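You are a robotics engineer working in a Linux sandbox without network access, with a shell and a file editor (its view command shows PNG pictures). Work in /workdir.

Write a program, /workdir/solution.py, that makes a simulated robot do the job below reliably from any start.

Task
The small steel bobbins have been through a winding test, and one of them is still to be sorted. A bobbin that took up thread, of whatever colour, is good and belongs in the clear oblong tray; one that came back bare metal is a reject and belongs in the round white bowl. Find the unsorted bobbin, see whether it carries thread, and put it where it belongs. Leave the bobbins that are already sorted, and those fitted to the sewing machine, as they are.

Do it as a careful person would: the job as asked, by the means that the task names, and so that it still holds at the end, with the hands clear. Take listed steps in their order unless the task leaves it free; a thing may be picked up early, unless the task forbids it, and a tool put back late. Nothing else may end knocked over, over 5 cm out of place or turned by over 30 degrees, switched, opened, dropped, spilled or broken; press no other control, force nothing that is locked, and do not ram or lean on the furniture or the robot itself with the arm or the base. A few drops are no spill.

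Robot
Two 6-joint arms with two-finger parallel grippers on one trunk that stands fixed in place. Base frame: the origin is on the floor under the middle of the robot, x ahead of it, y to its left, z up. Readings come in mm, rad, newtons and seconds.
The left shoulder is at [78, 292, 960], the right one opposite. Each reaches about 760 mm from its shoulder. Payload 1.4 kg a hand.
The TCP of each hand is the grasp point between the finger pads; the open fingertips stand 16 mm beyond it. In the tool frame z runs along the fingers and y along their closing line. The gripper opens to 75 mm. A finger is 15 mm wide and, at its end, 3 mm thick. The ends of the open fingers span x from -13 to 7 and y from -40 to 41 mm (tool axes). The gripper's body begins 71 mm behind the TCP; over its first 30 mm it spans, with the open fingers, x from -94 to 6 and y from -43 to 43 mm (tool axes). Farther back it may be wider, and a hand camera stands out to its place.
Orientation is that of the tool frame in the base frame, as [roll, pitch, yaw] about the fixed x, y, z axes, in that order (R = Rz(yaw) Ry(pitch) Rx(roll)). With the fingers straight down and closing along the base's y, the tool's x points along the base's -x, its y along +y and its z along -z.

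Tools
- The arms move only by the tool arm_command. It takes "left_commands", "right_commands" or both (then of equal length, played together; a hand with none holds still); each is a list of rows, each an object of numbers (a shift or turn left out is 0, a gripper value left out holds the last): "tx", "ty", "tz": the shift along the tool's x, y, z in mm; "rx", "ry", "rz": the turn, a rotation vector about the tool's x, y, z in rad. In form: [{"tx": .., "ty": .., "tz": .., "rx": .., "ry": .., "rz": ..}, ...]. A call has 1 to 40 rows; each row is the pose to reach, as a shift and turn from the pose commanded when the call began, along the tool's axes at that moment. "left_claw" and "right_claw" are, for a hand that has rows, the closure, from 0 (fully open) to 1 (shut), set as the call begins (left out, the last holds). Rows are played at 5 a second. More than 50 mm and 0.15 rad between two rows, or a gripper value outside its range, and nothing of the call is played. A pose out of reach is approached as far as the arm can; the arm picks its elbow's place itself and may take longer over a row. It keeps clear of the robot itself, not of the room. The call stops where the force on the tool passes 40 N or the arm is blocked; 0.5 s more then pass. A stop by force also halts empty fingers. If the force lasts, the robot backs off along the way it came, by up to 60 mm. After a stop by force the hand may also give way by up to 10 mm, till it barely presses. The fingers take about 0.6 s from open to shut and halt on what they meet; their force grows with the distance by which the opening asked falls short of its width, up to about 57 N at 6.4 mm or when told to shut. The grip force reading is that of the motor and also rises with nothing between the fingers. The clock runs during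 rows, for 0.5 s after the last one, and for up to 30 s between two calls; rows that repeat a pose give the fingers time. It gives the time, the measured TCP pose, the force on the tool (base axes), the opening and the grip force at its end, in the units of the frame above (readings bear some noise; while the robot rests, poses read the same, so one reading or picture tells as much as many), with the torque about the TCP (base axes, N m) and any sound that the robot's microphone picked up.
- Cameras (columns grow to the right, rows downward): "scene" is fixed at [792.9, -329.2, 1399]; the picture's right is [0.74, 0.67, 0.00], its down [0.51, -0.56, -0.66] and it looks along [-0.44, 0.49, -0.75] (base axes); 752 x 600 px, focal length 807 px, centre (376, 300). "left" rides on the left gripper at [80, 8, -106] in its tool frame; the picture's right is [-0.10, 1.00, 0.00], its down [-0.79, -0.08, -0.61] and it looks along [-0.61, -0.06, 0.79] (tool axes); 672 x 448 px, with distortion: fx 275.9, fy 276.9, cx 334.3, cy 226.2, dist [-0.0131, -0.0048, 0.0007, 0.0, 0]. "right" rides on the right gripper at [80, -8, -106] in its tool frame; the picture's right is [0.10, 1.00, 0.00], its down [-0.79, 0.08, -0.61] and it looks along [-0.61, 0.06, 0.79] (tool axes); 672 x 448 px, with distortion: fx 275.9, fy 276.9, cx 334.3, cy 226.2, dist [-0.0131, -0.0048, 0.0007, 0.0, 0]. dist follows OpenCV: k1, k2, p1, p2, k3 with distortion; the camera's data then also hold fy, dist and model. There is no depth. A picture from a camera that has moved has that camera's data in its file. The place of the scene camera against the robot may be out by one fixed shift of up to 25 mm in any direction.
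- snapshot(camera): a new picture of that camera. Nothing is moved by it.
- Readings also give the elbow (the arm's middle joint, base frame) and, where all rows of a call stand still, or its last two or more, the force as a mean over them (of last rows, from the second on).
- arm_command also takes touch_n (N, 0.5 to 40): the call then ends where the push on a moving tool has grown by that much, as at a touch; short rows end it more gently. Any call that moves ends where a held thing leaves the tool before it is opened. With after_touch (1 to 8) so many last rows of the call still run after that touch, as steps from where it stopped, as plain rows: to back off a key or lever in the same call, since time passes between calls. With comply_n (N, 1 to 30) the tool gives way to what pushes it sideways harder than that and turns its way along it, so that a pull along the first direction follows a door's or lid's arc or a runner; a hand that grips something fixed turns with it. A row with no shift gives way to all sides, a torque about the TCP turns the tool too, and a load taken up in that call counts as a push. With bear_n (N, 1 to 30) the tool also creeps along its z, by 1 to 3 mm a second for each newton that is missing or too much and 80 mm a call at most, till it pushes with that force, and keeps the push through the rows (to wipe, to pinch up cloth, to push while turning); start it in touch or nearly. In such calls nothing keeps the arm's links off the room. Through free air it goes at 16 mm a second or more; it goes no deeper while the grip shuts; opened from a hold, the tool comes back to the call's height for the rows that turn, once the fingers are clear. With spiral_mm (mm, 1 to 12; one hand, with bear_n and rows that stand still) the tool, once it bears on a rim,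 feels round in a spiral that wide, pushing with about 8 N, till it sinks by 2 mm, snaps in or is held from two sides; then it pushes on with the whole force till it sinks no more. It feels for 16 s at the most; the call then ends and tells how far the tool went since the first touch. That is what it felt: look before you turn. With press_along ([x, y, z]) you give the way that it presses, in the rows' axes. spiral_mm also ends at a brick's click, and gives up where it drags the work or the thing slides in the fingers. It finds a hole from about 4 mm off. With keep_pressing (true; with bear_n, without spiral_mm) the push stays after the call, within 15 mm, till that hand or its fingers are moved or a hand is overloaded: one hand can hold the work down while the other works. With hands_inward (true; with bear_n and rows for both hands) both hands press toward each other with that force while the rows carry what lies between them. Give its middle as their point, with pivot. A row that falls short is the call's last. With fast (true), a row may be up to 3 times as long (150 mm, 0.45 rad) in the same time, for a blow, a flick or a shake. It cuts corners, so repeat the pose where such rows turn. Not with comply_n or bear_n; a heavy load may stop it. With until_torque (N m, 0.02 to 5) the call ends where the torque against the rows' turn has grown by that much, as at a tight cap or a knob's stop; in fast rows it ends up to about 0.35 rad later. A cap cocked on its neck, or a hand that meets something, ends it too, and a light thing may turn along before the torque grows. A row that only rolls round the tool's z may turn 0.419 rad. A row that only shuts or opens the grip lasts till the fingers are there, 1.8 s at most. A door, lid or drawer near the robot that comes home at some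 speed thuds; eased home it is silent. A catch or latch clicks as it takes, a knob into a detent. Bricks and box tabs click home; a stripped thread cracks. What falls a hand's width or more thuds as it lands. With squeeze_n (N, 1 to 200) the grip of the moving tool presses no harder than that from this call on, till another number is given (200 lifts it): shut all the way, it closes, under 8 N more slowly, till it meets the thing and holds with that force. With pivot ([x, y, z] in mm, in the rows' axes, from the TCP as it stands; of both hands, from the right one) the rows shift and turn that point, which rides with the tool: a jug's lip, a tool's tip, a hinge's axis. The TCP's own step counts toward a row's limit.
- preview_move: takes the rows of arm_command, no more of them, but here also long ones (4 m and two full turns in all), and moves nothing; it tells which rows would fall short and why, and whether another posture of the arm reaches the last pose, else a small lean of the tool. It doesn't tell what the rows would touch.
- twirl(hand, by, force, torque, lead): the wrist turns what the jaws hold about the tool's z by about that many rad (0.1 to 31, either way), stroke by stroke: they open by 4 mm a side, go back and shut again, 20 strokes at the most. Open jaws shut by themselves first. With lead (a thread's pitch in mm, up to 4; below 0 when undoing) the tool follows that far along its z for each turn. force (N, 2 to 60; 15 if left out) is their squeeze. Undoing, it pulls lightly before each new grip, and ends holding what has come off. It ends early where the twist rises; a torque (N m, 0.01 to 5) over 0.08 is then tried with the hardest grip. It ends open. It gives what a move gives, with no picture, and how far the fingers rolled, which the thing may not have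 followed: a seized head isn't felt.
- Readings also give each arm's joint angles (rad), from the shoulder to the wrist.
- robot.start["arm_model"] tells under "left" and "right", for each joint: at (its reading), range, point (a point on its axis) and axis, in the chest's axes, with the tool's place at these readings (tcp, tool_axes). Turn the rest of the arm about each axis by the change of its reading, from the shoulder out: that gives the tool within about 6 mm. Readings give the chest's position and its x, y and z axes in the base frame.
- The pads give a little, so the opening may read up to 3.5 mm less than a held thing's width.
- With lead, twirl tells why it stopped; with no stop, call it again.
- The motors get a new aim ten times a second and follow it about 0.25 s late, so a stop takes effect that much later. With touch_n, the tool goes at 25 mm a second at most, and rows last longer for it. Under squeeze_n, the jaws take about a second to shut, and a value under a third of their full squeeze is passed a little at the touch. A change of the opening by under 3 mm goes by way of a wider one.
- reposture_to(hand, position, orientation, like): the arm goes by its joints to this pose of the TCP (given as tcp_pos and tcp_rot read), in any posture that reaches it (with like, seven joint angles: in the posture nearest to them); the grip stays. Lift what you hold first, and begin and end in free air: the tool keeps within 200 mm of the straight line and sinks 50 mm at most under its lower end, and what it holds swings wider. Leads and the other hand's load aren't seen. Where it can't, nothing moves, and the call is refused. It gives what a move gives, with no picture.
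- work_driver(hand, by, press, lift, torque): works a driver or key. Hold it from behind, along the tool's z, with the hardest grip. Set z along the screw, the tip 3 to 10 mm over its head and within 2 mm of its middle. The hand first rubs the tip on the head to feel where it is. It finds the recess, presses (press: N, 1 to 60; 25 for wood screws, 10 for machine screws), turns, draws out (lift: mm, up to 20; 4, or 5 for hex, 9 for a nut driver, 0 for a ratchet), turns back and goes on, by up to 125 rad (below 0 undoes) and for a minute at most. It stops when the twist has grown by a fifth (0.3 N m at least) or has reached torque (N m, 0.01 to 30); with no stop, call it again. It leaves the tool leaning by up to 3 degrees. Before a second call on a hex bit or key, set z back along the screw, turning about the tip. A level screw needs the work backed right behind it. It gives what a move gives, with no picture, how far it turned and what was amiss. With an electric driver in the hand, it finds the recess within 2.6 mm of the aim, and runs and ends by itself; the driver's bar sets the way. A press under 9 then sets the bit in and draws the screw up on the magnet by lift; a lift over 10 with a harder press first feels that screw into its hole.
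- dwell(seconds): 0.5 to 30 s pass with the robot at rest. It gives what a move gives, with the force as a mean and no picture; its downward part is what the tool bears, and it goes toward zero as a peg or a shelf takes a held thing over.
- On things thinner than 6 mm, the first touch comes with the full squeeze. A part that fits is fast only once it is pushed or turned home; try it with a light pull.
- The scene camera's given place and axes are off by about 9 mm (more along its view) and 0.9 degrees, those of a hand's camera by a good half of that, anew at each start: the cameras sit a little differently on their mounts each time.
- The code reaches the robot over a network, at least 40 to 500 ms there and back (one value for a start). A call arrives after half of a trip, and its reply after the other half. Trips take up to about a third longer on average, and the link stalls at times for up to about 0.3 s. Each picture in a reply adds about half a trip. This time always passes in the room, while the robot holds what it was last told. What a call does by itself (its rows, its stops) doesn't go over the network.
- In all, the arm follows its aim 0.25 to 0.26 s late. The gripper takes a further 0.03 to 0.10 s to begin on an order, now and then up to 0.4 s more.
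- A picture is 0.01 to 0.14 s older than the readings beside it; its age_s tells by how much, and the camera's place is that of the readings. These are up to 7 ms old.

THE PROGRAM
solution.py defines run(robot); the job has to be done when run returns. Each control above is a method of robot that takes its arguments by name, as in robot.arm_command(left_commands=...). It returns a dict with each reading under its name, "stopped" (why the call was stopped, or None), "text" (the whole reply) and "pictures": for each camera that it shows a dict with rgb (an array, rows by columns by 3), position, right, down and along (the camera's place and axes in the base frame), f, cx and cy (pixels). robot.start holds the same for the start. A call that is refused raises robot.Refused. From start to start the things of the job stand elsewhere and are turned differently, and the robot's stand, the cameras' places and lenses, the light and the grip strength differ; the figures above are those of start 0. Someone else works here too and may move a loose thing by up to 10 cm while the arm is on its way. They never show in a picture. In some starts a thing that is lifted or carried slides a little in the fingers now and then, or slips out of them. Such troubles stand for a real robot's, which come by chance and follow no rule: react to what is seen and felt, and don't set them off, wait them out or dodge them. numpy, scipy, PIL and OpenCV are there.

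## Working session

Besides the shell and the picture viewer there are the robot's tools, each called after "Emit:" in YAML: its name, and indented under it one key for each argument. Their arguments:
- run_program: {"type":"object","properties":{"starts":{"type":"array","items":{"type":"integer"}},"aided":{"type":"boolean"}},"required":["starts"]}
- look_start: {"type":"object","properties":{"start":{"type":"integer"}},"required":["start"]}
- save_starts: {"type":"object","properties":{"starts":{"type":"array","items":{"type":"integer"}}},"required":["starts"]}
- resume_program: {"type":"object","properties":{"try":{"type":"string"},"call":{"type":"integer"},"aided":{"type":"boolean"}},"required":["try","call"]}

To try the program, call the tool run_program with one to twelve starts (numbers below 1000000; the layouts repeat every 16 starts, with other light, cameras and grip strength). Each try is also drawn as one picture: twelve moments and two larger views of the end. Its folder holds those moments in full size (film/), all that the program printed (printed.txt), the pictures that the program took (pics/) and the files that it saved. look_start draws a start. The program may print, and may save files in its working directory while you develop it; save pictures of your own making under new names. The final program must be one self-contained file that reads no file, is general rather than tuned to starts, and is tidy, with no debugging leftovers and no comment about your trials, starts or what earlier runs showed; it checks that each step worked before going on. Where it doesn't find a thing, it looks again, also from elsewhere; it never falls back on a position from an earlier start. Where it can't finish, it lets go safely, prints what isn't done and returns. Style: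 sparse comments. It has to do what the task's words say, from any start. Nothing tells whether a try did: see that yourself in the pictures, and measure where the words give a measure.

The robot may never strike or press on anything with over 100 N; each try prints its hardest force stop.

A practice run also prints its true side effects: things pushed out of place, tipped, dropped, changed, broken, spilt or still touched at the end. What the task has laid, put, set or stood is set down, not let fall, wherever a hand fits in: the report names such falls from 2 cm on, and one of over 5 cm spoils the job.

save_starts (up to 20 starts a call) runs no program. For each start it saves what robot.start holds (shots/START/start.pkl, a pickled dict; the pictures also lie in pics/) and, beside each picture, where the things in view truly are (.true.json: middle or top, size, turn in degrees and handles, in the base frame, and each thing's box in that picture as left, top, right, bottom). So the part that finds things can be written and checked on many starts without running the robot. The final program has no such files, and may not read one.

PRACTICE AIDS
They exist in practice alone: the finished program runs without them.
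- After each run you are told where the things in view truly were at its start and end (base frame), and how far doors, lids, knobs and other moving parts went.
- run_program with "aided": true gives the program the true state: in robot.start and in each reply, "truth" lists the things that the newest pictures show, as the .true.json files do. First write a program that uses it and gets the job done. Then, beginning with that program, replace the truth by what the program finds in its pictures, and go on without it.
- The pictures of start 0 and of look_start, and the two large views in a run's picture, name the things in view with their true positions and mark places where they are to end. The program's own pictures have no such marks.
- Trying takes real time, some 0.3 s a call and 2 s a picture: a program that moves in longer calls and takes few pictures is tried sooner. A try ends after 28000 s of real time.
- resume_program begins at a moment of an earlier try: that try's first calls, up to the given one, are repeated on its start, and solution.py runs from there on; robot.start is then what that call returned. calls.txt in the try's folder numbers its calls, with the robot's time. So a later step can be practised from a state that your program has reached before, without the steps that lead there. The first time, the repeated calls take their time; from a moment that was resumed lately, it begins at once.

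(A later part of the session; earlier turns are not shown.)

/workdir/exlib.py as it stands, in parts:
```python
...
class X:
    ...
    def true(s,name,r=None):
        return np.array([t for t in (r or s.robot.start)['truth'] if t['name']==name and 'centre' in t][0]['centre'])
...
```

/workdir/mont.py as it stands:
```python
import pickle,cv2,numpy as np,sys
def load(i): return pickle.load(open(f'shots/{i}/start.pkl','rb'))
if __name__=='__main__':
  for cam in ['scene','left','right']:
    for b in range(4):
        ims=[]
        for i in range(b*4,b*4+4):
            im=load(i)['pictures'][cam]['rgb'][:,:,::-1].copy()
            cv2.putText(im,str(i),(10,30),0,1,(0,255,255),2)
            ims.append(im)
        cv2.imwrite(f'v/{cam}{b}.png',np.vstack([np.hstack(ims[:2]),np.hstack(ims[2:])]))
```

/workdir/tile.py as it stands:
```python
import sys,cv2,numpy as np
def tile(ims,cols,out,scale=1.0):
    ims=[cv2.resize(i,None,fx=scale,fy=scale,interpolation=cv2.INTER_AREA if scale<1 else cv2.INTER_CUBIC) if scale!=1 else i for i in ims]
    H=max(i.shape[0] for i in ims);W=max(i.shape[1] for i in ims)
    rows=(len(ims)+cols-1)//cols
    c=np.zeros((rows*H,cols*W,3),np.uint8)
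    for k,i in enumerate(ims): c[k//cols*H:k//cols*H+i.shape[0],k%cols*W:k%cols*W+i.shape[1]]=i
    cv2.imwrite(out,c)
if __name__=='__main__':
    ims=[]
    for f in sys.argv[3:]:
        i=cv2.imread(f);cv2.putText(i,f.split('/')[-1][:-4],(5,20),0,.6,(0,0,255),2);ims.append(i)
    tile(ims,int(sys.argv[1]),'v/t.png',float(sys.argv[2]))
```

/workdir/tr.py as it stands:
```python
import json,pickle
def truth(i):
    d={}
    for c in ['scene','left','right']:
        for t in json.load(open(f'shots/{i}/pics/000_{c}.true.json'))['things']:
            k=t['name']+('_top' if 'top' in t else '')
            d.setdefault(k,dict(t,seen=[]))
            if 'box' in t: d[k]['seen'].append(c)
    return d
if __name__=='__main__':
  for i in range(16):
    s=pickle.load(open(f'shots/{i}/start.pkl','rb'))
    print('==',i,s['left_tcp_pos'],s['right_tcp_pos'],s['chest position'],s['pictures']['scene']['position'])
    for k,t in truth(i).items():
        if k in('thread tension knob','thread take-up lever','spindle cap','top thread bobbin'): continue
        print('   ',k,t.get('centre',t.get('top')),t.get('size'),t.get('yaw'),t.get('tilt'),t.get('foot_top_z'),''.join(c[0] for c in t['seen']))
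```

```bash
cd /workdir; cat > c.py <<'E'
from tr import truth
import numpy as np
for i in range(16,76):
    a,b=truth(i),truth(i%16)
    loose=[k for k in a if 'bobbin' in k and k not in('top thread bobbin','bobbin cover','bobbin winder spindle','bobbin tray') and not k.startswith('bobbin of')]
    if loose!=['empty bobbin'] or a['empty bobbin']['centre']!=b['empty bobbin']['centre'] or a['bead bowl']['centre']!=b['bead bowl']['centre'] or 'scene' not in a['empty bobbin']['seen']: print(i,loose,a['empty bobbin'],a['bead bowl'])
for i in range(76):
    a=truth(i)
    if 'bobbin tray' in a: print(i,a['bobbin tray'])
E
python3 c.py | head -12
cat > vis.py <<'E'
import cv2
import numpy as np
from scipy.optimize import least_squares
from scipy.spatial.transform import Rotation

UP = np.array([0.0, 0.0, 1.0])
TABLE_Z = 750.0

BOBBIN_R, BOBBIN_H, FLANGE = 10.1, 11.0, 0.6
HUB_R, BORE_R, HOLES, HOLE_RING, HOLE_R = 4.0, 3.0, 8, 7.0, 1.9


def unit(v):
    return v / np.linalg.norm(v, axis=-1, keepdims=True)


def across(axis):
    a = unit(np.cross(axis, [1.0, 0, 0] if abs(axis[0]) < 0.8 else [0, 1.0, 0]))
    return a, np.cross(axis, a)


class View:
    """A picture and its camera, in the base frame as the robot reads it."""

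    def __init__(self, pic):
        self.rgb = np.asarray(pic["rgb"], np.float32)
        self.grey = self.rgb.mean(2)
        self.pos = np.array(pic["position"], float)
        self.axes = np.array([pic["right"], pic["down"], pic["along"]], float)
        self.f = np.array([pic["f"], pic.get("fy", pic["f"])], float)
        self.c = np.array([pic["cx"], pic["cy"]], float)
        self.dist = np.array(pic.get("dist", np.zeros(5)), float)

    def _bend(self, xy):
        k1, k2, p1, p2, k3 = self.dist
        x, y = xy[..., 0], xy[..., 1]
        r2 = np.minimum(x * x + y * y, 3.0)
        g = r2 * (k1 + r2 * (k2 + r2 * k3))
        return np.stack([x * g + 2 * p1 * x * y + p2 * (r2 + 2 * x * x),
                         y * g + p1 * (r2 + 2 * y * y) + 2 * p2 * x * y], -1)

    def depth(self, p):
        return (p - self.pos) @ self.axes[2]

    def pixel(self, p):
        q = (p - self.pos) @ self.axes.T
        xy = q[..., :2] / np.maximum(q[..., 2:], 1.0)
        return (xy + self._bend(xy)) * self.f + self.c

    def ray(self, uv):
        xy = seen = (np.asarray(uv, float) - self.c) / self.f
        for _ in range(4):
            xy = seen - self._bend(xy)
        return unit(np.concatenate([xy, np.ones_like(xy[..., :1])], -1) @ self.axes)

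    def on_level(self, uv, z):
        d = self.ray(uv)
        return self.pos + d * (z - self.pos[2]) / np.minimum(d[..., 2:], -0.02)

    def shows(self, uv, margin=0):
        h, w = self.grey.shape
        return ((uv[..., 0] >= margin) & (uv[..., 0] <= w - 1 - margin)
                & (uv[..., 1] >= margin) & (uv[..., 1] <= h - 1 - margin))
E
cat > f.py <<'E'
from vis import *
import pickle,time
from tile import tile
L=pickle.load(open('runs/002_start0/log.pkl','rb'))
views=[View(r['pictures']['left']) for t,r,c in L if t=='snapleft']
def render(rays,eye,c,axis,spin,S,soft,body):
    R,H,T,HUB,BORE,RING,HR=S
    a,b=across(axis);M=np.array([a,b,axis]);o=M@(eye-c);d=rays@M.T
    if o[2]<0: o=o*[1,1,-1];d=d*[1,1,-1]
    sl=(d[...,0]+1j*d[...,1])/np.minimum(d[...,2],-1e-3);o2=o[0]+1j*o[1]
    at=lambda h:o2+sl*(h-o[2])
    near=o[2]-(o2*sl.conj()).real/np.maximum(abs(sl)**2,1e-9)
    miss=lambda lo,hi:abs(at(np.clip(near,lo,hi)))
    edge=lambda s:np.clip(.5+s/soft,0,1)
    def hole(h):
        p=at(h)*np.exp(-1j*spin);k=2*np.pi/HOLES
        return abs(p-RING*np.exp(1j*k*np.round(np.angle(p)/k)))
    def flange(lo,hi): return edge(np.minimum(R-miss(lo,hi),np.maximum(hole(lo),hole(hi))-HR))
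    h=H/2
    top=flange(h-T,h);bore=edge(BORE-abs(at(h)));core=edge((body or HUB)-miss(-h+T,h-T));bot=flange(-h,-h+T)
    face=edge(R-.3-abs(at(h)))
    return np.stack([top*bore,top*(1-bore)*face,top*(1-bore)*(1-face),(1-top)*core,(1-top)*(1-core)*bot],-1)
def setup(v,uv,rad):
    u0,v0=np.round(uv).astype(int)-rad;n=2*rad+1
    g=(np.arange(2*n)-.5)/2
    rays=v.ray(np.stack(np.meshgrid(u0+g,v0+g),-1))
    return v.rgb[v0:v0+n,u0:u0+n],rays
def resid(v,patch,rays,c,axis,spin,S,blur,show=False):
    n=len(patch);soft=np.linalg.norm(c-v.pos)/v.f[0]*.6
    m=render(rays,v.pos,c,axis,spin,S,soft,0).astype(np.float32)
    m=m.reshape(n,2,n,2,-1).mean((1,3));m=cv2.GaussianBlur(m,(7,7),blur)
    bg=1-m.sum(2);x,y=np.meshgrid(*[np.linspace(-1,1,n)]*2)
    A=np.dstack([m,bg,bg*x,bg*y,bg*np.exp(-3*(x*x+y*y))]).reshape(n*n,-1)
    Y=patch.reshape(-1,3);k=np.linalg.solve(A.T@A+1e-3*np.eye(A.shape[1]),A.T@Y)
    if show: return (A@k).reshape(n,n,3),k
    return (A@k-Y).ravel()
ims=[]
for v,uv in zip(views[1:],[None,(333,179),(333,179),(333,179),(333,149)]):
    if uv is None: continue
    patch,rays=setup(v,uv,26)
    c0=v.on_level(np.array(uv,float),755.5)
    best=None
    for s0 in [0,.26,.52]:
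        def un(x): return c0+x[:3],unit(UP+[x[3],x[4],0]),x[5],[10.1,*x[6:12]],x[12]
        r=least_squares(lambda x:resid(v,patch,rays,*un(x)),[0,0,0,0,0,s0,11,.6,4,3,7,1.9,.7],x_scale=[1,1,1,.1,.1,.1,1,.3,1,1,.3,.3,.3],diff_step=None,max_nfev=30,jac=lambda x:np.array([(resid(v,patch,rays,*un(x+e))-resid(v,patch,rays,*un(x-e)))/(2*e.sum()) for e in np.diag([.1,.1,.1,.01,.01,.01,.1,.05,.1,.1,.05,.05,.05])]).T)
        if best is None or r.cost<best.cost: best=r
    print((c0+best.x[:3]).round(1),best.x[3:].round(2),np.sqrt(2*best.cost/patch.size))
    im,k=resid(v,patch,rays,*un(best.x),show=True)
    ims+=[np.clip(np.vstack([patch,im]),0,255).astype(np.uint8)[:,:,::-1]]
tile(ims,4,'v/t.png',6)
E
python3 f.py
```

```text
[433.4  95.9 758.4] [-0.09  0.03 -0.07 13.22  0.8   4.98  2.7   6.53  2.38  0.61] 17.61474256363428
[432.5  96.6 760.1] [-0.2   0.11 -0.07 16.06  1.01  4.87  2.8   6.76  2.08  0.62] 18.073156892314987
[433.4  96.1 758.9] [-0.1   0.03  0.71 11.82 -0.98  4.76  3.27  5.46  3.19  0.61] 20.949613089853848
[432.2  98.9 765.3] [-0.02 -0.05  0.06 11.4   0.35  3.96  2.65  6.64  1.84  0.92] 16.509925462185347
```

View /workdir/v/t.png

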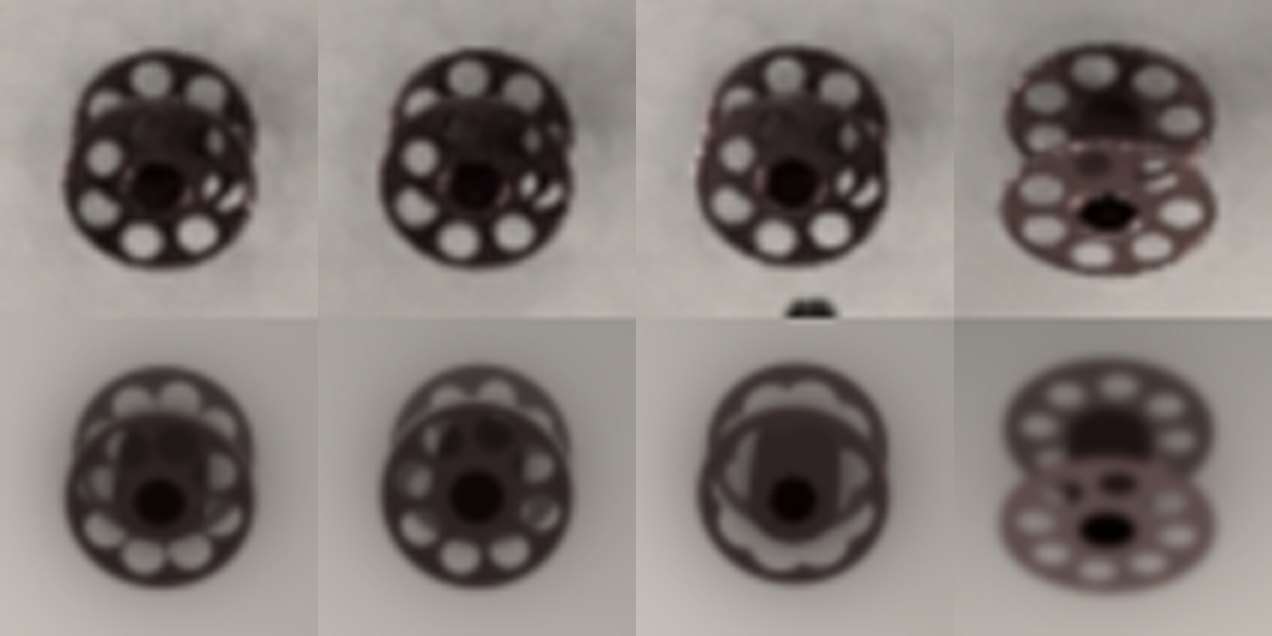

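```bash
cd /workdir; sed -i 's/4.0, 3.0, 8, 7.0, 1.9/4.0, 3.0, 7, 7.0, 1.9/' vis.py; sed -i 's/\[0,.26,.52\]/[0,.3,.6]/' f.py; python3 f.py
```

```text
[432.8  96.3 760.1] [-6.000e-02 -1.000e-02  2.700e-01  1.162e+01 -1.000e-01  3.400e+00
  2.540e+00  6.870e+00  2.160e+00  6.200e-01] 8.062250159292706
[433.   96.3 759.6] [-6.000e-02 -1.000e-02  2.700e-01  1.188e+01  1.000e-01  3.480e+00
  2.540e+00  6.920e+00  2.170e+00  6.200e-01] 9.12396200843444
[433.3  96.2 759. ] [-7.000e-02 -1.000e-02  2.700e-01  1.182e+01 -2.900e-01  3.370e+00
  2.640e+00  6.900e+00  2.180e+00  6.100e-01] 14.02433010379298
[433.1  98.5 764.9] [-0.04 -0.03  0.29 11.07  0.04  3.18  2.53  6.85  2.01  0.62] 9.65983491401925
```

View /workdir/v/t.png

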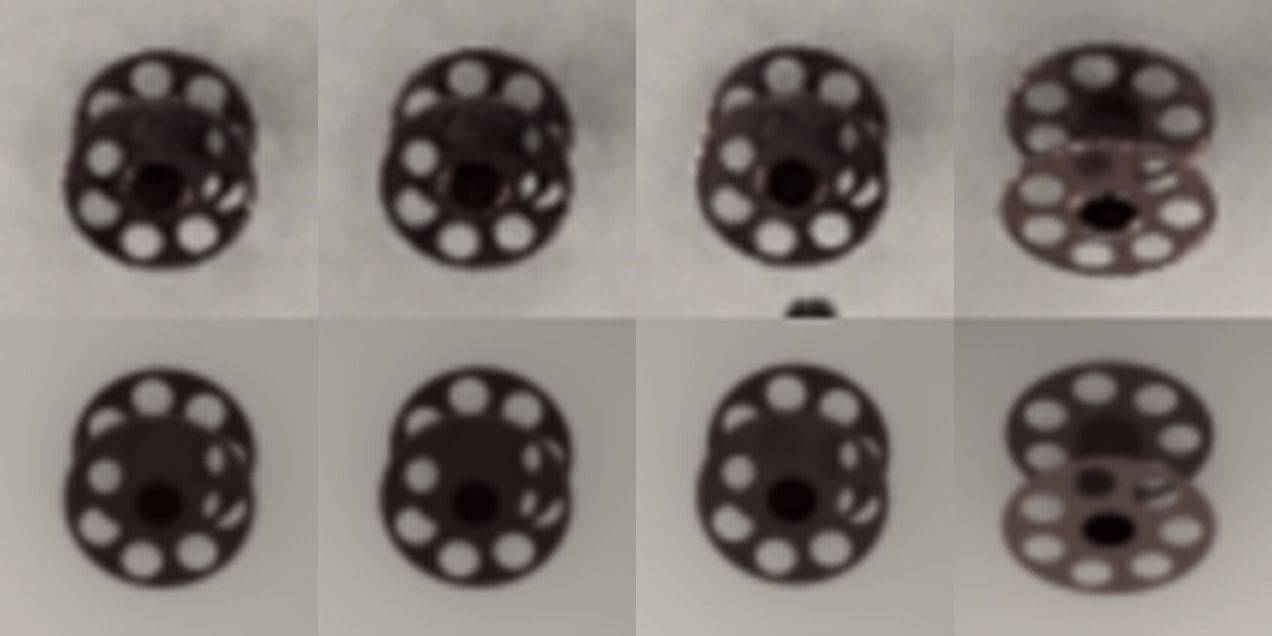

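```bash
cd /workdir; cat > vis.py <<'E'
import cv2
import numpy as np
from scipy.optimize import least_squares
from scipy.spatial.transform import Rotation

UP = np.array([0.0, 0.0, 1.0])
TABLE_Z = 750.0
WORK_AREA = (230.0, 900.0, -480.0, 520.0)

BOBBIN_R, BOBBIN_H, FLANGE = 10.1, 11.2, 0.25
HUB_R, BORE_R, HOLES, HOLE_RING, HOLE_R = 3.4, 2.55, 7, 6.9, 2.12
THREAD_RADII = (6.0, 7.5, 9.0)
BOWL_R, BOWL_H, BOWL_FLOOR = 49.0, 41.0, 4.0


def unit(v):
    return v / np.linalg.norm(v, axis=-1, keepdims=True)


def across(axis):
    a = unit(np.cross(axis, [1.0, 0, 0] if abs(axis[0]) < 0.8 else [0, 1.0, 0]))
    return a, np.cross(axis, a)


def flat_dist(a, b):
    return float(np.hypot(a[0] - b[0], a[1] - b[1]))


def blur(image, sigma):
    return cv2.GaussianBlur(image, (0, 0), sigma)


def ring_kernel(inner, outer):
    r = np.hypot(*np.mgrid[-int(outer):int(outer) + 1, -int(outer):int(outer) + 1])
    k = ((r >= inner) & (r <= outer)).astype(np.float32)
    return k / k.sum()


def peaks(score, least, spacing, most):
    score, found = score.copy(), []
    while len(found) < most and score.max() > least:
        i, j = np.unravel_index(score.argmax(), score.shape)
        found.append((i, j))
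        cv2.circle(score, (int(j), int(i)), int(spacing), -1e3, -1)
    return found


class View:
    """A picture and its camera, in the base frame as the robot reads it."""

    def __init__(self, pic):
        self.rgb = np.asarray(pic["rgb"], np.float32)
        self.grey = self.rgb.mean(2)
        self.pos = np.array(pic["position"], float)
        self.axes = np.array([pic["right"], pic["down"], pic["along"]], float)
        self.f = np.array([pic["f"], pic.get("fy", pic["f"])], float)
        self.c = np.array([pic["cx"], pic["cy"]], float)
        self.dist = np.array(pic.get("dist", np.zeros(5)), float)
        self.free = np.ones(self.grey.shape, np.float32)

    def _bend(self, xy):
        k1, k2, p1, p2, k3 = self.dist
        x, y = xy[..., 0], xy[..., 1]
        r2 = np.minimum(x * x + y * y, 3.0)
        g = r2 * (k1 + r2 * (k2 + r2 * k3))
        return np.stack([x * g + 2 * p1 * x * y + p2 * (r2 + 2 * x * x),
                         y * g + p1 * (r2 + 2 * y * y) + 2 * p2 * x * y], -1)

    def scale(self, p):
        """Pixels per millimetre at p."""
        return self.f[0] / max((p - self.pos) @ self.axes[2], 30.0)

    def pixel(self, p):
        q = (p - self.pos) @ self.axes.T
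        xy = np.clip(q[..., :2] / np.maximum(q[..., 2:], 1e-3), -3, 3)
        return (xy + self._bend(xy)) * self.f + self.c

    def ray(self, uv):
        xy = seen = (np.asarray(uv, float) - self.c) / self.f
        for _ in range(4):
            xy = seen - self._bend(xy)
        return unit(np.concatenate([xy, np.ones_like(xy[..., :1])], -1) @ self.axes)

    def sample(self, image, uv):
        uv = uv.astype(np.float32)
        return cv2.remap(image, uv[..., 0], uv[..., 1], cv2.INTER_LINEAR)

    def from_above(self, z, step, area=WORK_AREA):
        """The level z as a map: its points, their colours, and which of them are in view."""
        x, y = np.meshgrid(np.arange(area[0], area[1], step), np.arange(area[2], area[3], step),
                           indexing="ij")
        points = np.dstack([x, y, np.full_like(x, z)])
        uv = self.pixel(points)
        return points, self.sample(self.rgb, uv), self.sample(self.free, uv) > 0.99


def table_colour(colours, seen):
    shades = colours[seen]
    grey = shades.mean(1)
    return np.median(shades[grey >= np.percentile(grey, 60)], 0)


def like_table(colours, table):
    ratio = colours / table
    return (ratio.mean(-1) > 0.45) & (np.ptp(ratio, axis=-1) < 0.16 * ratio.mean(-1))


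def small_things(view, step=1.5):
    """Bobbin-sized spots that stand alone on the table, as (point, clutter around it)."""
    points, colours, seen = view.from_above(TABLE_Z + BOBBIN_H / 2, step)
    if seen.sum() < 500:
        return []
    table = table_colour(colours, seen)
    colours[~seen] = table
    ground = cv2.medianBlur(colours.astype(np.uint8), 41).astype(np.float32) + 1
    change = colours / ground - 1
    odd = np.abs(change.mean(2)) + 1.5 * np.ptp(change, axis=2)
    odd = np.clip((odd - 0.07) / 0.25, 0, 1)
    inside = cv2.filter2D(odd, -1, ring_kernel(0, 10 / step))
    around = cv2.filter2D(odd, -1, ring_kernel(22 / step, 38 / step))
    score = (inside - 1.5 * around) * (seen & like_table(ground, table))
    return [(points[k], float(around[k])) for k in peaks(score, 0.15, 20 / step, 8)]


def bobbin_layers(rays, eye, centre, axis, spin, core, soft):
    """How much of each ray meets the bore, the near flange, the core and the far flange."""
    frame = np.array([*across(axis), axis])
    o, d = frame @ (eye - centre), rays @ frame.T
    side = 1.0 if o[2] >= 0 else -1.0
    height, foot = side * o[2], o[0] + 1j * o[1]
    dz = side * d[..., 2]
    slope = (d[..., 0] + 1j * d[..., 1]) / np.where(np.abs(dz) < 1e-4, 1e-4, dz)
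    nearest = height - (foot * slope.conj()).real / np.maximum(np.abs(slope) ** 2, 1e-9)

    def at(h):
        return foot + slope * (h - height)

    def within(radius, low, high):
        return radius - np.abs(at(np.clip(nearest, low, high)))

    def cover(depth):
        return np.clip(0.5 + depth / soft, 0, 1)

    def flange(h):
        p, pitch = at(h) * np.exp(-1j * spin), 2 * np.pi / HOLES
        hole = np.abs(p - HOLE_RING * np.exp(1j * pitch * np.round(np.angle(p) / pitch)))
        return cover(np.minimum(within(BOBBIN_R, h - FLANGE, h + FLANGE), hole - HOLE_R))

    h = BOBBIN_H / 2 - FLANGE
    near, bore, body = flange(h), cover(BORE_R - np.abs(at(h))), cover(within(core, -h, h))
    return np.dstack([near * bore, near * (1 - bore), (1 - near) * body,
                      (1 - near) * (1 - body) * flange(-h)]).astype(np.float32)


class BobbinFit:
    """Lays a drawn bobbin over the picture; the colours of its parts are left free."""

    def __init__(self, view, centre, axis=UP, core=HUB_R):
        self.view, self.core = view, core
        self.centre, self.axis, self.spin = np.array(centre, float), np.array(axis, float), 0.0
        self.match = 0.0

    def _cut(self):
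        view, scale = self.view, self.view.scale(self.centre)
        slant = unit(self.centre - view.pos) @ view.axes[2]
        half = int(np.clip(16.0 * scale / max(slant, 0.5) + 2, 6, 60))
        corner = np.round(view.pixel(self.centre)) - half
        self.n, self.fine = 2 * half + 1, 2 if scale > 0.9 else 3
        uv = np.dstack(np.meshgrid(*[np.arange(self.n)] * 2)) + corner
        self.patch, self.weight = view.sample(view.rgb, uv), view.sample(view.free, uv)
        grid = (np.arange(self.n * self.fine) + 0.5) / self.fine - 0.5
        self.rays = view.ray(np.dstack(np.meshgrid(grid, grid)) + corner)
        x, y = np.meshgrid(*[np.linspace(-1, 1, self.n, dtype=np.float32)] * 2)
        self.shading = np.dstack([x * 0 + 1, x, y, np.exp(-2.5 * (x * x + y * y))])
        self.weight = self.weight * (x * x + y * y < 1.1)

    def _misfit(self, layers, sigma):
        basis = np.dstack([layers, self.shading * (1 - layers.sum(2, keepdims=True))])
        both = np.dstack([blur(basis, 0.6), self.patch]) * self.weight[..., None]
        both = (blur(both, sigma) if sigma else both).reshape(self.n ** 2, -1).astype(float)
        a, b = both[:, :-3], both[:, -3:]
        colours = np.linalg.solve(a.T @ a + 1e-3 * np.eye(a.shape[1]), a.T @ b)
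        return (a @ colours - b).ravel()

    def _error(self, centre, axis, spin, sigma=0.0):
        layers = bobbin_layers(self.rays, self.view.pos, centre, axis, spin, self.core,
                               1.2 / self.fine / self.view.scale(centre))
        return self._misfit(cv2.resize(layers, (self.n, self.n), interpolation=cv2.INTER_AREA), sigma)

    def _descend(self, sigma, rounds, lean):
        view, sight = self.view, self.centre - self.view.pos
        shifts = np.array([*np.array(across(unit(sight))) / view.scale(self.centre), 0.04 * sight])
        tilts = 0.06 * np.array(across(self.axis))
        stiff = np.array([0.02, 0.02, 0.15, 0.06 / lean, 0.06 / lean, 0.05])

        def pose(x):
            return self.centre + x[:3] @ shifts, unit(self.axis + x[3:5] @ tilts), self.spin + 0.1 * x[5]

        x = np.zeros(6)
        error = self._error(*pose(x), sigma)
        for _ in range(rounds):
            slopes = np.array([self._error(*pose(x + e), sigma) - error for e in 0.15 * np.eye(6)]) / 0.15
            prior = stiff ** 2 * (error @ error) / 40
            step = -np.linalg.solve(slopes @ slopes.T + np.diag(prior + 1e-6), slopes @ error + prior * x)
            step /= max(1.0, np.abs(step).max() / 3)
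            for trial in (x + step, x + 0.3 * step):
                new = self._error(*pose(trial), sigma)
                if new @ new + prior @ trial ** 2 < error @ error + prior @ x ** 2:
                    x, error = trial, new
                    break
            else:
                break
            if np.abs(step).max() < 0.04:
                break
        self.centre, self.axis, self.spin = pose(x)

    def solve(self, lean=0.08):
        self._cut()
        if self.weight.mean() < 0.3:
            return self
        self._descend(2.0 * self.view.scale(self.centre), 8, 0.01)
        self._cut()
        self.spin = min(np.arange(6) * np.pi / 3 / HOLES,
                        key=lambda s: np.square(self._error(self.centre, self.axis, s)).sum())
        self._descend(0.0, 10, lean)
        self.cost = np.square(self._error(self.centre, self.axis, self.spin)).sum()
        self.plain = np.square(self._misfit(np.zeros((self.n, self.n, 1), np.float32), 0.0)).sum()
        self.match = 1 - self.cost / (self.plain + 1.0)
        return self


def bowl_guesses(view, step=2.0):
    """Centres of round rims of about the bowl's size."""
    points, colours, seen = view.from_above(TABLE_Z + BOWL_H, step / 2)
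    points, seen = points[::2, ::2], cv2.erode(seen.astype(np.uint8), np.ones((7, 7)))[::2, ::2] > 0
    shade = blur(np.log(colours + 20), 1.0)
    gx, gy = np.gradient(shade, axis=(0, 1))
    even, odd, power = [(blur(g.sum(2), 1.0))[::2, ::2]
                        for g in (gx * gx - gy * gy, 2 * gx * gy, gx * gx + gy * gy)]
    even, odd = [g / (power + 1.5e-4) * seen for g in (even, odd)]
    best = np.zeros(seen.shape, np.float32)
    for radius in BOWL_R * np.array([0.88, 0.94, 1.0, 1.06, 1.12]):
        ring = ring_kernel((radius - 2) / step, (radius + 2) / step)
        half = len(ring) // 2
        angle = 2 * np.arctan2(*np.mgrid[-half:half + 1, -half:half + 1][::-1])
        best = np.maximum(best, cv2.filter2D(even, -1, ring * np.cos(angle), borderType=0)
                          + cv2.filter2D(odd, -1, ring * np.sin(angle), borderType=0))
    return [(points[k], float(best[k])) for k in peaks(best, 0.2, 40 / step, 4)]
E
cat > t1.py <<'E'
from vis import *
from mont import load
from tr import truth
import time,sys,pickle
out=[]
for i in range(76):
    s=load(i);T=truth(i);b=np.array(T['empty bobbin']['centre']);w=np.array(T['bead bowl']['centre'])
    v=View(s['pictures']['scene']);t=time.time()
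    c=small_things(v);fs=[BobbinFit(v,p).solve() for p,a in c];t1=time.time()
    g=bowl_guesses(v)
    out.append((i,[(flat_dist(p,b),a,f.match,np.linalg.norm(f.centre-v.pos)/np.linalg.norm(b-v.pos),p) for (p,a),f in zip(c,fs)],[(flat_dist(p,w),sc,p) for p,sc in g],t1-t,time.time()-t1))
pickle.dump(out,open('o.pkl','wb'))
tr=[];fa=[]
for i,c,g,t1,t2 in out:
    if not c or c[0][0]>40: print('miss',i,c)
    for d,a,m,r,p in c: (tr if d<40 else fa).append((i,round(d),round(a,2),round(m,2),round(r,3),p.round()))
    if not g or g[0][0]>40: print('bowl miss',i,g)
print('true',sorted(tr,key=lambda x:x[3])[:5],np.percentile([t[4] for t in tr],[5,50,95]),max(t[1] for t in tr),max(t[2] for t in tr))
print('false');[print(f) for f in sorted(fa,key=lambda x:-x[3])[:14]]
print('bowl',np.percentile([g[0][1] for _,_,g,_,_ in out],[0,5,50]),sorted([(round(x[1],2),i,x[2].round()) for i,_,g,_,_ in out for x in g[1:]],key=lambda x:-x[0])[:6],max(g[0][0] for _,_,g,_,_ in out))
print(np.mean([o[3] for o in out]),np.mean([o[4] for o in out]))
E
python3 t1.py
```

```text
miss 0 [(416.960729565747, 0.024092257022857666, np.float64(0.4421883559450617), np.float64(0.9360638204759988), array([651.5, 453. , 755.6])), (299.31338092374017, 0.014635658822953701, np.float64(0.4112019367496441), np.float64(1.092738906042049), array([660.5, 289.5, 755.6])), (10.547511554864494, 0.0007405558717437088, np.float64(0.8120906953743522), np.float64(0.9971291850867605), array([438.5, 102. , 755.6])), (417.4955089578809, 0.07337404042482376, np.float64(0.3376359150478828), np.float64(0.6210062859411136), array([ 357.5, -310.5,  755.6])), (360.6008874087805, 0.04435815289616585, np.float64(0.2658199493552973), np.float64(0.8854977867448829), array([716. , 318. , 755.6])), (246.33412268705283, 0.03686115890741348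, np.float64(0.023512790437159703), np.float64(1.0142434557786595), array([657.5, 190.5, 755.6])), (360.9189659743583, 0.07808315753936768, np.float64(0.20918455550763593), np.float64(0.9287344988734995), array([780.5, 178.5, 755.6])), (361.3094241782243, 0.10543207824230194, np.float64(0.14303838767771282), np.float64(0.9411273019636964), array([654.5, 382.5, 755.6]))]
miss 8 [(55.1837838499681, 0.002120702061802149, np.float64(0.6637195659168555), np.float64(0.9853841747133167), array([464. , 193.5, 755.6])), (233.89794783195512, 0.02885599248111248, np.float64(0.5012599772992579), np.float64(1.1560483000223614), array([587. , 349.5, 755.6])), (219.9659064491586, 0.12319368124008179, np.float64(0.15444322104484376), np.float64(0.871606865441596), array([698. , 105. , 755.6])), (142.86357128393507, 0.07118753343820572, np.float64(0.03996235955741412), np.float64(1.0508728112771673), array([584. , 240. , 755.6])), (269.57930187608986, 0.17692434787750244, np.float64(0.14124933609742818), np.float64(0.8090643122986373), array([728. ,  33. , 755.6])), (243.77243486497812, 0.23228822648525238, np.float64(0.12163296959981951), np.float64(0.820186640173143), array([701. ,  36. , 755.6])), (308.75637645237384, 0.029948195442557335, np.float64(0.25101309970471064), np.float64(1.1093569180600402), array([570.5, 436.5, 755.6])), (252.0719143419195, 0.07515476644039154, np.float64(0.5197923127704294), np.float64(1.1665754743249315), array([588.5, 369. , 755.6]))]
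bowl miss 8 [(42.5440947723653, 0.9320605397224426, array([ 420., -128.,  791.])), (75.0066663703967, 0.39633655548095703, array([438., -92., 791.])), (178.24140933015536, 0.3020886182785034, array([ 260., -146.,  791.])), (348.6000573723418, 0.2914641499519348, array([716.,  42., 791.]))]
miss 16 [(319.7456020025921, 0.003467054106295109, np.float64(0.3187074873648761), np.float64(1.040950741088703), array([615.5, 360. , 755.6])), (29.231831964486933, 0.0027088297065347433, np.float64(0.7752863979202544), np.float64(0.9981111104018244), array([399.5,  94.5, 755.6])), (270.2267566322773, 0.006344751920551062, np.float64(0.3876328449031522), np.float64(1.1554062301894459), array([624.5, 286.5, 755.6])), (211.3462798347773, 0.04933707043528557, np.float64(-0.02340697034437178), np.float64(1.236473522514432), array([621.5, 186. , 755.6])), (535.9405284170997, 0.059339407831430435, np.float64(0.37678689512525987), np.float64(0.733092175189314), array([ 315.5, -423. ,  755.6])), (356.659851959819, 0.17613151669502258, np.float64(0.19407460662131903), np.float64(0.8068746797939168), array([362. , 451.5, 755.6])), (343.36605831095187, 0.04488161951303482, np.float64(0.28691276404898725), np.float64(1.2308697374723434), array([675.5, 339. , 755.6])), (497.590444040076, 0.035747501999139786, np.float64(0.08801268386259886), np.float64(1.6279375625161367), array([ 626. , -355.5,  755.6]))]
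bowl miss 17 [(165.0272704737008, 0.664656400680542, array([738.,  52., 791.])), (7.0710678118654755, 0.6121324300765991, array([590., -30., 791.])), (70.21395872616783, 0.49481701850891113, array([560.,  40., 791.])), (92.66067126888301, 0.46450427174568176, array([510., -68., 791.]))]
miss 20 [(243.97745797511703, 0.07120750844478607, np.float64(0.14127718252933597), np.float64(0.8363460185838479), array([302. , 270. , 755.6])), (22.192341021172147, 0.055164553225040436, np.float64(0.7087569236422064), np.float64(0.9847251982282882), array([345.5,   7.5, 755.6])), (429.17974090117536, 0.20632031559944153, np.float64(0.21449204813749378), np.float64(0.8094708277684302), array([ 669.5, -246. ,  755.6])), (406.2366920897225, 0.20191670954227448, np.float64(0.06796447586582766), np.float64(1.107272962768324), array([ 626. , -259.5,  755.6])), (461.2125323535777, 0.06473119556903839, np.float64(0.04990816208243898), np.float64(1.0377365920068007), array([ 614. , -342. ,  755.6])), (289.0004325256279, 0.1928362399339676, np.float64(-0.019753267505534522), np.float64(1.1670208352987241), array([ 581. , -130.5,  755.6])), (215.30037157422652, 0.2287335842847824, np.float64(0.02374604157748783), np.float64(1.1601403686547664), array([ 512. , -100.5,  755.6])), (409.8274026953298, 0.2664240896701813, np.float64(0.15459008567294152), np.float64(1.1151626335979057), array([ 642.5, -247.5,  755.6]))]
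miss 24 [(180.904671028694, 0.004199368879199028, np.float64(0.43965760345163474), np.float64(1.1147581349380629), array([588.5, 286.5, 755.6])), (9.617692030835672, 0.0008059561951085925, np.float64(0.6978480542346343), np.float64(1.007400614207702), array([471.5, 139.5, 755.6])), (343.9683851751495, 0.07286932319402695, np.float64(0.30346262121917345), np.float64(0.6082939967967856), array([629. , 451.5, 755.6])), (256.44200124004647, 0.09396377205848694, np.float64(0.09500464517906115), np.float64(1.1595463463525815), array([582.5, 376.5, 755.6])), (115.15641536623133, 0.04267634078860283, np.float64(0.012343993588286972), np.float64(0.9154483061932466), array([587. , 186. , 755.6])), (374.1072707125591, 0.11485911160707474, np.float64(0.1774069563097841), np.float64(0.7766528513596808), array([ 645.5, -195. ,  755.6])), (462.8404152621074, 0.10385702550411224, np.float64(0.19308861325691473), np.float64(1.0210177870436583), array([ 540.5, -318. ,  755.6])), (315.53209028559996, 0.1682334691286087, np.float64(0.30159804155666914), np.float64(0.7522541057163303), array([651.5, 406.5, 755.6]))]
miss 36 [(335.9315406448165, 0.06381068378686905, np.float64(0.18126944350193086), np.float64(0.653119155389536), array([ 593. , -192. ,  755.6])), (29.50423698386386, 0.15418486297130585, np.float64(0.06332775458305151), np.float64(0.9576620143039157), array([339.5,  58.5, 755.6])), (293.29336848964044, 0.0876988098025322, np.float64(0.29808695624465076), np.float64(0.9953261105980808), array([290. , 318. , 755.6])), (404.6310047438283, 0.046115268021821976, np.float64(0.10270395805898413), np.float64(0.9679028843235598), array([ 446. , -361.5,  755.6])), (455.3495909737924, 0.2107437700033188, np.float64(0.3419547178922393), np.float64(0.9539692058467977), array([ 299. , -424.5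,  755.6])), (396.0839557467583, 0.12025035917758942, np.float64(0.24755424953523353), np.float64(1.2748570769891963), array([ 594.5, -274.5,  755.6])), (435.72755249123276, 0.03236490488052368, np.float64(0.08579721556383468), np.float64(0.837454781301849), array([ 597.5, -322.5,  755.6])), (256.75669416784444, 0.21525365114212036, np.float64(0.08297090828629516), np.float64(0.6876154954446557), array([572. , -81. , 755.6]))]
bowl miss 38 [(43.68065933568311, 0.8402783870697021, array([ 416., -234.,  791.])), (34.17601498127012, 0.5089057683944702, array([ 440., -160.,  791.])), (12.806248474865697, 0.43304353952407837, array([ 438., -200.,  791.])), (334.90297102295165, 0.3770029842853546, array([264., 100., 791.]))]
miss 39 [(50.566787519082126, 0.00221267924644053, np.float64(0.7683836084073147), np.float64(0.9865413168708683), array([602. , 147. , 755.6])), (154.85234902964825, 0.0010739442659541965, np.float64(0.3999959659144977), np.float64(1.096387558370919), array([726.5, 246. , 755.6])), (260.6381591402149, 0.11925451457500458, np.float64(0.39171354550110593), np.float64(1.132351814541507), array([401. ,   4.5, 755.6])), (154.01460969661287, 0.03271063044667244, np.float64(0.04372552469420399), np.float64(1.1235809069121088), array([726.5, 142.5, 755.6])), (242.5633937757303, 0.18063943088054657, np.float64(0.14596992444102785), np.float64(0.9642357124036606), array([407. ,  24. , 755.6])), (563.3216221662364, 0.22702787816524506, np.float64(0.30071630079797007), np.float64(1.0399648500568006), array([ 794. , -328.5,  755.6])), (222.5606658868543, 0.20760706067085266, np.float64(0.13469656658078621), np.float64(1.3845552637427139), array([657.5, 402. , 755.6])), (352.3865065521096, 0.22768333554267883, np.float64(0.05548618071553191), np.float64(1.4452046509408165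), array([ 597.5, -159. ,  755.6]))]
bowl miss 39 [(77.25283166331187, 0.8482685089111328, array([ 636., -180.,  791.])), (483.1769862069178, 0.6483128070831299, array([812., 330., 791.])), (16.1245154965971, 0.6379837989807129, array([606., -92., 791.])), (247.135590314305, 0.587175190448761, array([834.,  -8., 791.]))]
bowl miss 48 [(40.80441152620633, 0.8424760103225708, array([ 552., -114.,  791.])), (7.0, 0.47471535205841064, array([576., -74., 791.])), (47.38143096192854, 0.3374202847480774, array([582., -34., 791.])), (347.95545691941663, 0.3349730372428894, array([304., 136., 791.]))]
miss 49 [(364.6042374959457, 0.035395462065935135, np.float64(0.18700139794276083), np.float64(1.3889073228594637), array([579.5, 432. , 755.6])), (22.20360331117452, 0.010626895353198051, np.float64(0.4823302433147695), np.float64(1.030568413282424), array([554. ,  57. , 755.6])), (240.70417528576442, 0.10116685926914215, np.float64(0.09732660232387524), np.float64(0.9135506794361649), array([774.5,  37.5, 755.6])), (238.45020444528873, 0.0004715177055913955, np.float64(0.17524719107679454), np.float64(1.1425188520333212), array([663.5, 271.5, 755.6])), (165.14387666516734, 0.011520322412252426, np.float64(0.03315024264687727), np.float64(1.3545759424362502), array([660.5, 178.5, 755.6])), (239.70815588961506, 0.15963013470172882, np.float64(0.049290925352193926), np.float64(1.0693681238092827), array([770. ,  18. , 755.6])), (237.35627229968034, 0.1718987226486206, np.float64(0.15276968205707697), np.float64(1.018940229771485), array([773. ,  57. , 755.6])), (150.38035111011013, 0.1462792307138443, np.float64(0.0572190256157844), np.float64(1.0126816113890393), array([638. , -40.5, 755.6]))]
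bowl miss 50 [(46.486557196677836, 0.5277861952781677, array([ 464., -202.,  791.])), (218.4330561064419, 0.447314590215683, array([ 656., -286.,  791.])), (253.899586451022, 0.44499972462654114, array([ 662., -334.,  791.])), (282.63934616397626, 0.44288668036460876, array([716.,  -4., 791.]))]
miss 53 [(215.67800073257357, 0.007859132252633572, np.float64(0.10688392229682098), np.float64(1.0212555296474293), array([659. , 138. , 755.6])), (12.509996003196804, 0.007871820591390133, np.float64(0.5321470636088421), np.float64(0.976037311573845), array([537.5, -31.5, 755.6])), (245.2835094334717, 0.09798140078783035, np.float64(0.4951011487889153), np.float64(1.0180908862596578), array([767. ,   9. , 755.6])), (363.6045241742737, 0.09450216591358185, np.float64(0.3836073086118056), np.float64(0.5903957074573165), array([359. , 292.5, 755.6])), (276.09056485146317, 0.02425914816558361, np.float64(0.18200785526909113), np.float64(0.7615302987588829), array([776. ,  84. , 755.6])), (193.88463064410237, 0.23303112387657166, np.float64(0.021501406157458658), np.float64(1.2231199403461195), array([ 566. , -220.5,  755.6])), (421.2754443354134, 0.16397513449192047, np.float64(0.20905617805933474), np.float64(1.369836285051854), array([ 713. , -408. ,  755.6])), (241.3721193510137, 0.16054598987102509, np.float64(0.2968360486256931), np.float64(0.7020876684376295), array([765.5, -10.5, 755.6]))]
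miss 61 [(464.8819742687385, 0.02063569985330105, np.float64(0.25006150422702345), np.float64(0.8407044493652359), array([ 810.5, -156. ,  755.6])), (11.180339887498949, 0.00284987292252481, np.float64(0.8094699356713422), np.float64(1.0028141059988114), array([506. , 186. , 755.6])), (142.00880254406766, 0.011879947036504745, np.float64(-0.027177209436609617), np.float64(1.1695059008983066), array([645.5, 232.5, 755.6])), (632.2066513411576, 0.052252523601055145, np.float64(0.4626429681907499), np.float64(0.9072451352855685), array([ 615.5, -426. ,  755.6])), (306.7278924388847, 0.12386667728424072, np.float64(0.3557445972427431), np.float64(0.5141352415378574), array([449. , 498. , 755.6])), (335.4824883656373, 0.11421454697847366, np.float64(0.15533888600580292), np.float64(1.218240898378492), array([801.5,  34.5, 755.6])), (591.1805984637858, 0.1679506152868271, np.float64(0.37197555135767524), np.float64(0.6621783559092118), array([ 651.5, -376.5,  755.6])), (264.9834900517389, 0.09970375150442123, np.float64(0.2672145323198648), np.float64(1.122075377794034), array([756.5, 105. , 755.6]))]
miss 68 [(354.79853438254224, 0.005498026963323355, np.float64(0.35711895609540856), np.float64(1.194178024541649), array([569. , 300. , 755.6])), (32.09750769140807, 0.04299755021929741, np.float64(0.6987305207031227), np.float64(1.014317684351646), array([309.5,  39. , 755.6])), (284.0070421662111, 0.03928200528025627, np.float64(0.035434350942274984), np.float64(0.9840590190015243), array([566. , 201. , 755.6])), (467.38634982207174, 0.11223487555980682, np.float64(0.14136227272624002), np.float64(0.9890450797231244), array([ 263. , -432. ,  755.6])), (476.8070888734772, 0.12527333199977875, np.float64(0.3428100790186346), np.float64(0.9760849633824881), array([533. , 465. , 755.6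])), (423.53659818249474, 0.12300323694944382, np.float64(0.1011470031058177), np.float64(1.1595771901788903), array([561.5, 390. , 755.6])), (382.6878623630491, 0.08682429790496826, np.float64(0.36696220870022866), np.float64(0.9989252313451925), array([689. , 186. , 755.6])), (340.99266854288817, 0.2521263062953949, np.float64(0.09126196223777305), np.float64(0.7581821723070594), array([680. ,   3. , 755.6]))]
miss 73 [(262.8102927969146, 0.012171369977295399, np.float64(0.41248544015724053), np.float64(1.178461037667627), array([638. , 280.5, 755.6])), (423.311351135308, 0.011957156471908092, np.float64(0.47602605367958606), np.float64(1.0102641363880356), array([648.5, 454.5, 755.6])), (32.684093990808435, 0.0004780311428476125, np.float64(0.11626111751146795), np.float64(1.1206377064019821), array([479. ,  88.5, 755.6])), (182.4527336051724, 0.060867007821798325, np.float64(0.15977402335952606), np.float64(0.9318867348132372), array([635. , 177. , 755.6])), (77.38378383098102, 0.06025468930602074, np.float64(0.4526338636107421), np.float64(0.697596919139387), array([431. , 103.5, 755.6])), (227.94133017072616, 0.08646658807992935, np.float64(0.46468981266307197), np.float64(0.5929869232780848), array([387.5, 261. , 755.6])), (348.22765542099035, 0.13837240636348724, np.float64(0.07331214224173299), np.float64(1.3756230439462598), array([633.5, 379.5, 755.6])), (202.85216291674092, 0.22735442221164703, np.float64(0.3251863582208857), np.float64(0.6172366001669521), array([ 377. , -105. ,  755.6]))]
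true [(36, 30, 0.15, np.float64(0.06), np.float64(0.958), array([340.,  58., 756.])), (13, 17, 0.09, np.float64(0.12), np.float64(1.026), array([492., 204., 756.])), (73, 33, 0.0, np.float64(0.12), np.float64(1.121), array([479.,  88., 756.])), (49, 22, 0.01, np.float64(0.48), np.float64(1.031), array([554.,  57., 756.])), (27, 12, 0.0, np.float64(0.51), np.float64(0.981), array([602., 111., 756.]))] [0.9659 0.995  1.0269] 40 0.15
false
(39, 51, 0.0, np.float64(0.77), np.float64(0.987), array([602., 147., 756.]))
(8, 55, 0.0, np.float64(0.66), np.float64(0.985), array([464., 194., 756.]))
(7, 275, 0.2, np.float64(0.58), np.float64(0.962), array([852., 147., 756.]))
(8, 252, 0.08, np.float64(0.52), np.float64(1.167), array([588., 369., 756.]))
(7, 257, 0.05, np.float64(0.5), np.float64(1.177), array([798.,  57., 756.]))
(8, 234, 0.03, np.float64(0.5), np.float64(1.156), array([587., 350., 756.]))
(33, 331, 0.04, np.float64(0.5), np.float64(0.709), array([318., 320., 756.]))
(53, 245, 0.1, np.float64(0.5), np.float64(1.018), array([767.,   9., 756.]))
(1, 55, 0.18, np.float64(0.48), np.float64(0.65), array([562.,  21., 756.]))
(6, 318, 0.07, np.float64(0.48), np.float64(0.873), array([502., 432., 756.]))
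(11, 254, 0.12, np.float64(0.48), np.float64(1.76), array([773., 292., 756.]))
(23, 138, 0.01, np.float64(0.48), np.float64(1.146), array([678., 291., 756.]))
(73, 423, 0.01, np.float64(0.48), np.float64(1.01), array([648., 454., 756.]))
(3, 339, 0.08, np.float64(0.47), np.float64(1.168), array([592., 453., 756.]))
bowl [0.5277862  0.75282688 0.90448451] [(0.75, 53, array([ 594., -174.,  791.])), (0.71, 25, array([ 436., -150.,  791.])), (0.67, 37, array([ 572., -174.,  791.])), (0.66, 69, array([ 580., -196.,  791.])), (0.65, 21, array([ 606., -174.,  791.])), (0.65, 39, array([812., 330., 791.]))] 165.0272704737008
3.3286822720577844 0.4332057582704644
```

```bash
cd /workdir; python3 - <<'E'
s=open('vis.py').read()
s=s.replace("""    score = (inside - 1.5 * around) * (seen & like_table(ground, table))
    return [(points[k], float(around[k])) for k in peaks(score, 0.15, 20 / step, 8)]
""","""    score = (inside - 1.5 * around) * (seen & like_table(ground, table))
    found = []
    for k in peaks(score, 0.15, 20 / step, 8):
        spot = points[k]
        for _ in range(3):
            weight = odd ** 2 * (np.linalg.norm(points - spot, axis=2) < 19) + 1e-12
            spot = np.tensordot(weight, points, 2) / weight.sum()
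        found.append((spot, float(around[k])))
    return found
""")
s=s.replace("""        basis = np.dstack([layers, self.shading * (1 - layers.sum(2, keepdims=True))])
        both = np.dstack([blur(basis, 0.6), self.patch]) * self.weight[..., None]
""","""        solid = layers.sum(2)
        basis = np.dstack([solid if sigma else layers, self.shading * (1 - solid[..., None])])
        basis = blur(basis, 0.6)
        if not sigma:
            basis = np.dstack([basis, blur(solid, 1.3) - blur(solid, 0.6)])
        both = np.dstack([basis, self.patch]) * self.weight[..., None]
""")
open('vis.py','w').write(s)
E
cat > t1.py <<'E'
from vis import *
from mont import load
import time,sys,pickle,json
from tile import tile
from multiprocessing import Pool
cv2.setNumThreads(1)
def show(f,txt):
    lay=bobbin_layers(f.rays,f.view.pos,f.centre,f.axis,f.spin,f.core,1.2/f.fine/f.view.scale(f.centre))
    e=f._error(f.centre,f.axis,f.spin).reshape(f.n,f.n,3)
    im=np.vstack([f.patch,f.patch*f.weight[...,None]+e]);im=cv2.resize(np.clip(im,0,255).astype(np.uint8)[:,:,::-1],(128,256),interpolation=cv2.INTER_CUBIC)
    cv2.putText(im,txt,(2,138),0,.42,(0,0,255),1);return im
def one(a):
    i,cam=a
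    s=load(i);T=[t for t in json.load(open(f'shots/{i}/pics/000_{cam}.true.json'))['things'] if t['name']=='empty bobbin' and 'box' in t]
    v=View(s['pictures'][cam]);res=[]
    for p,a in small_things(v):
        f=BobbinFit(v,p).solve()
        u=v.pixel(p);ok=bool(T) and T[0]['box'][0]<=u[0]<=T[0]['box'][2] and T[0]['box'][1]<=u[1]<=T[0]['box'][3]
        res.append((i,cam,ok,a,f.match,np.linalg.norm(f.centre-v.pos)/np.linalg.norm(p-v.pos),p,show(f,f'{i}{cam[0]} {f.match:.2f} {a:.2f}')))
    return i,cam,bool(T),res
if __name__=='__main__':
    cams=sys.argv[1:]
    out=Pool(2).map(one,[(i,c) for i in range(76) for c in cams])
    print('missed',[(i,c) for i,c,t,r in out if t and not any(x[2] for x in r)],'of',sum(t for _,_,t,_ in out))
    R=[x for o in out for x in o[3]]
    tr=sorted([x for x in R if x[2]],key=lambda x:x[4]);fa=sorted([x for x in R if not x[2] and .75<x[5]<1.3],key=lambda x:-x[4])
    print('true match',np.percentile([x[4] for x in tr],[0,5,25,50]).round(2),'ratio',np.percentile([x[5] for x in tr],[0,5,50,95,100]).round(3),'clutter',np.percentile([x[3] for x in tr],[50,95,100]).round(2))
    tile([x[7] for x in tr[:10]+fa[:10]],10,'v/t.png')
E
export OMP_NUM_THREADS=1 OPENBLAS_NUM_THREADS=1; time python3 t1.py scene
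```

```text
missed [] of 76
true match [0.07 0.09 0.78 0.81] ratio [0.929 0.955 0.993 1.062 1.33 ] clutter [0.   0.05 0.15]
real	2m46.495s
user	5m0.899s
sys	0m15.417s
```

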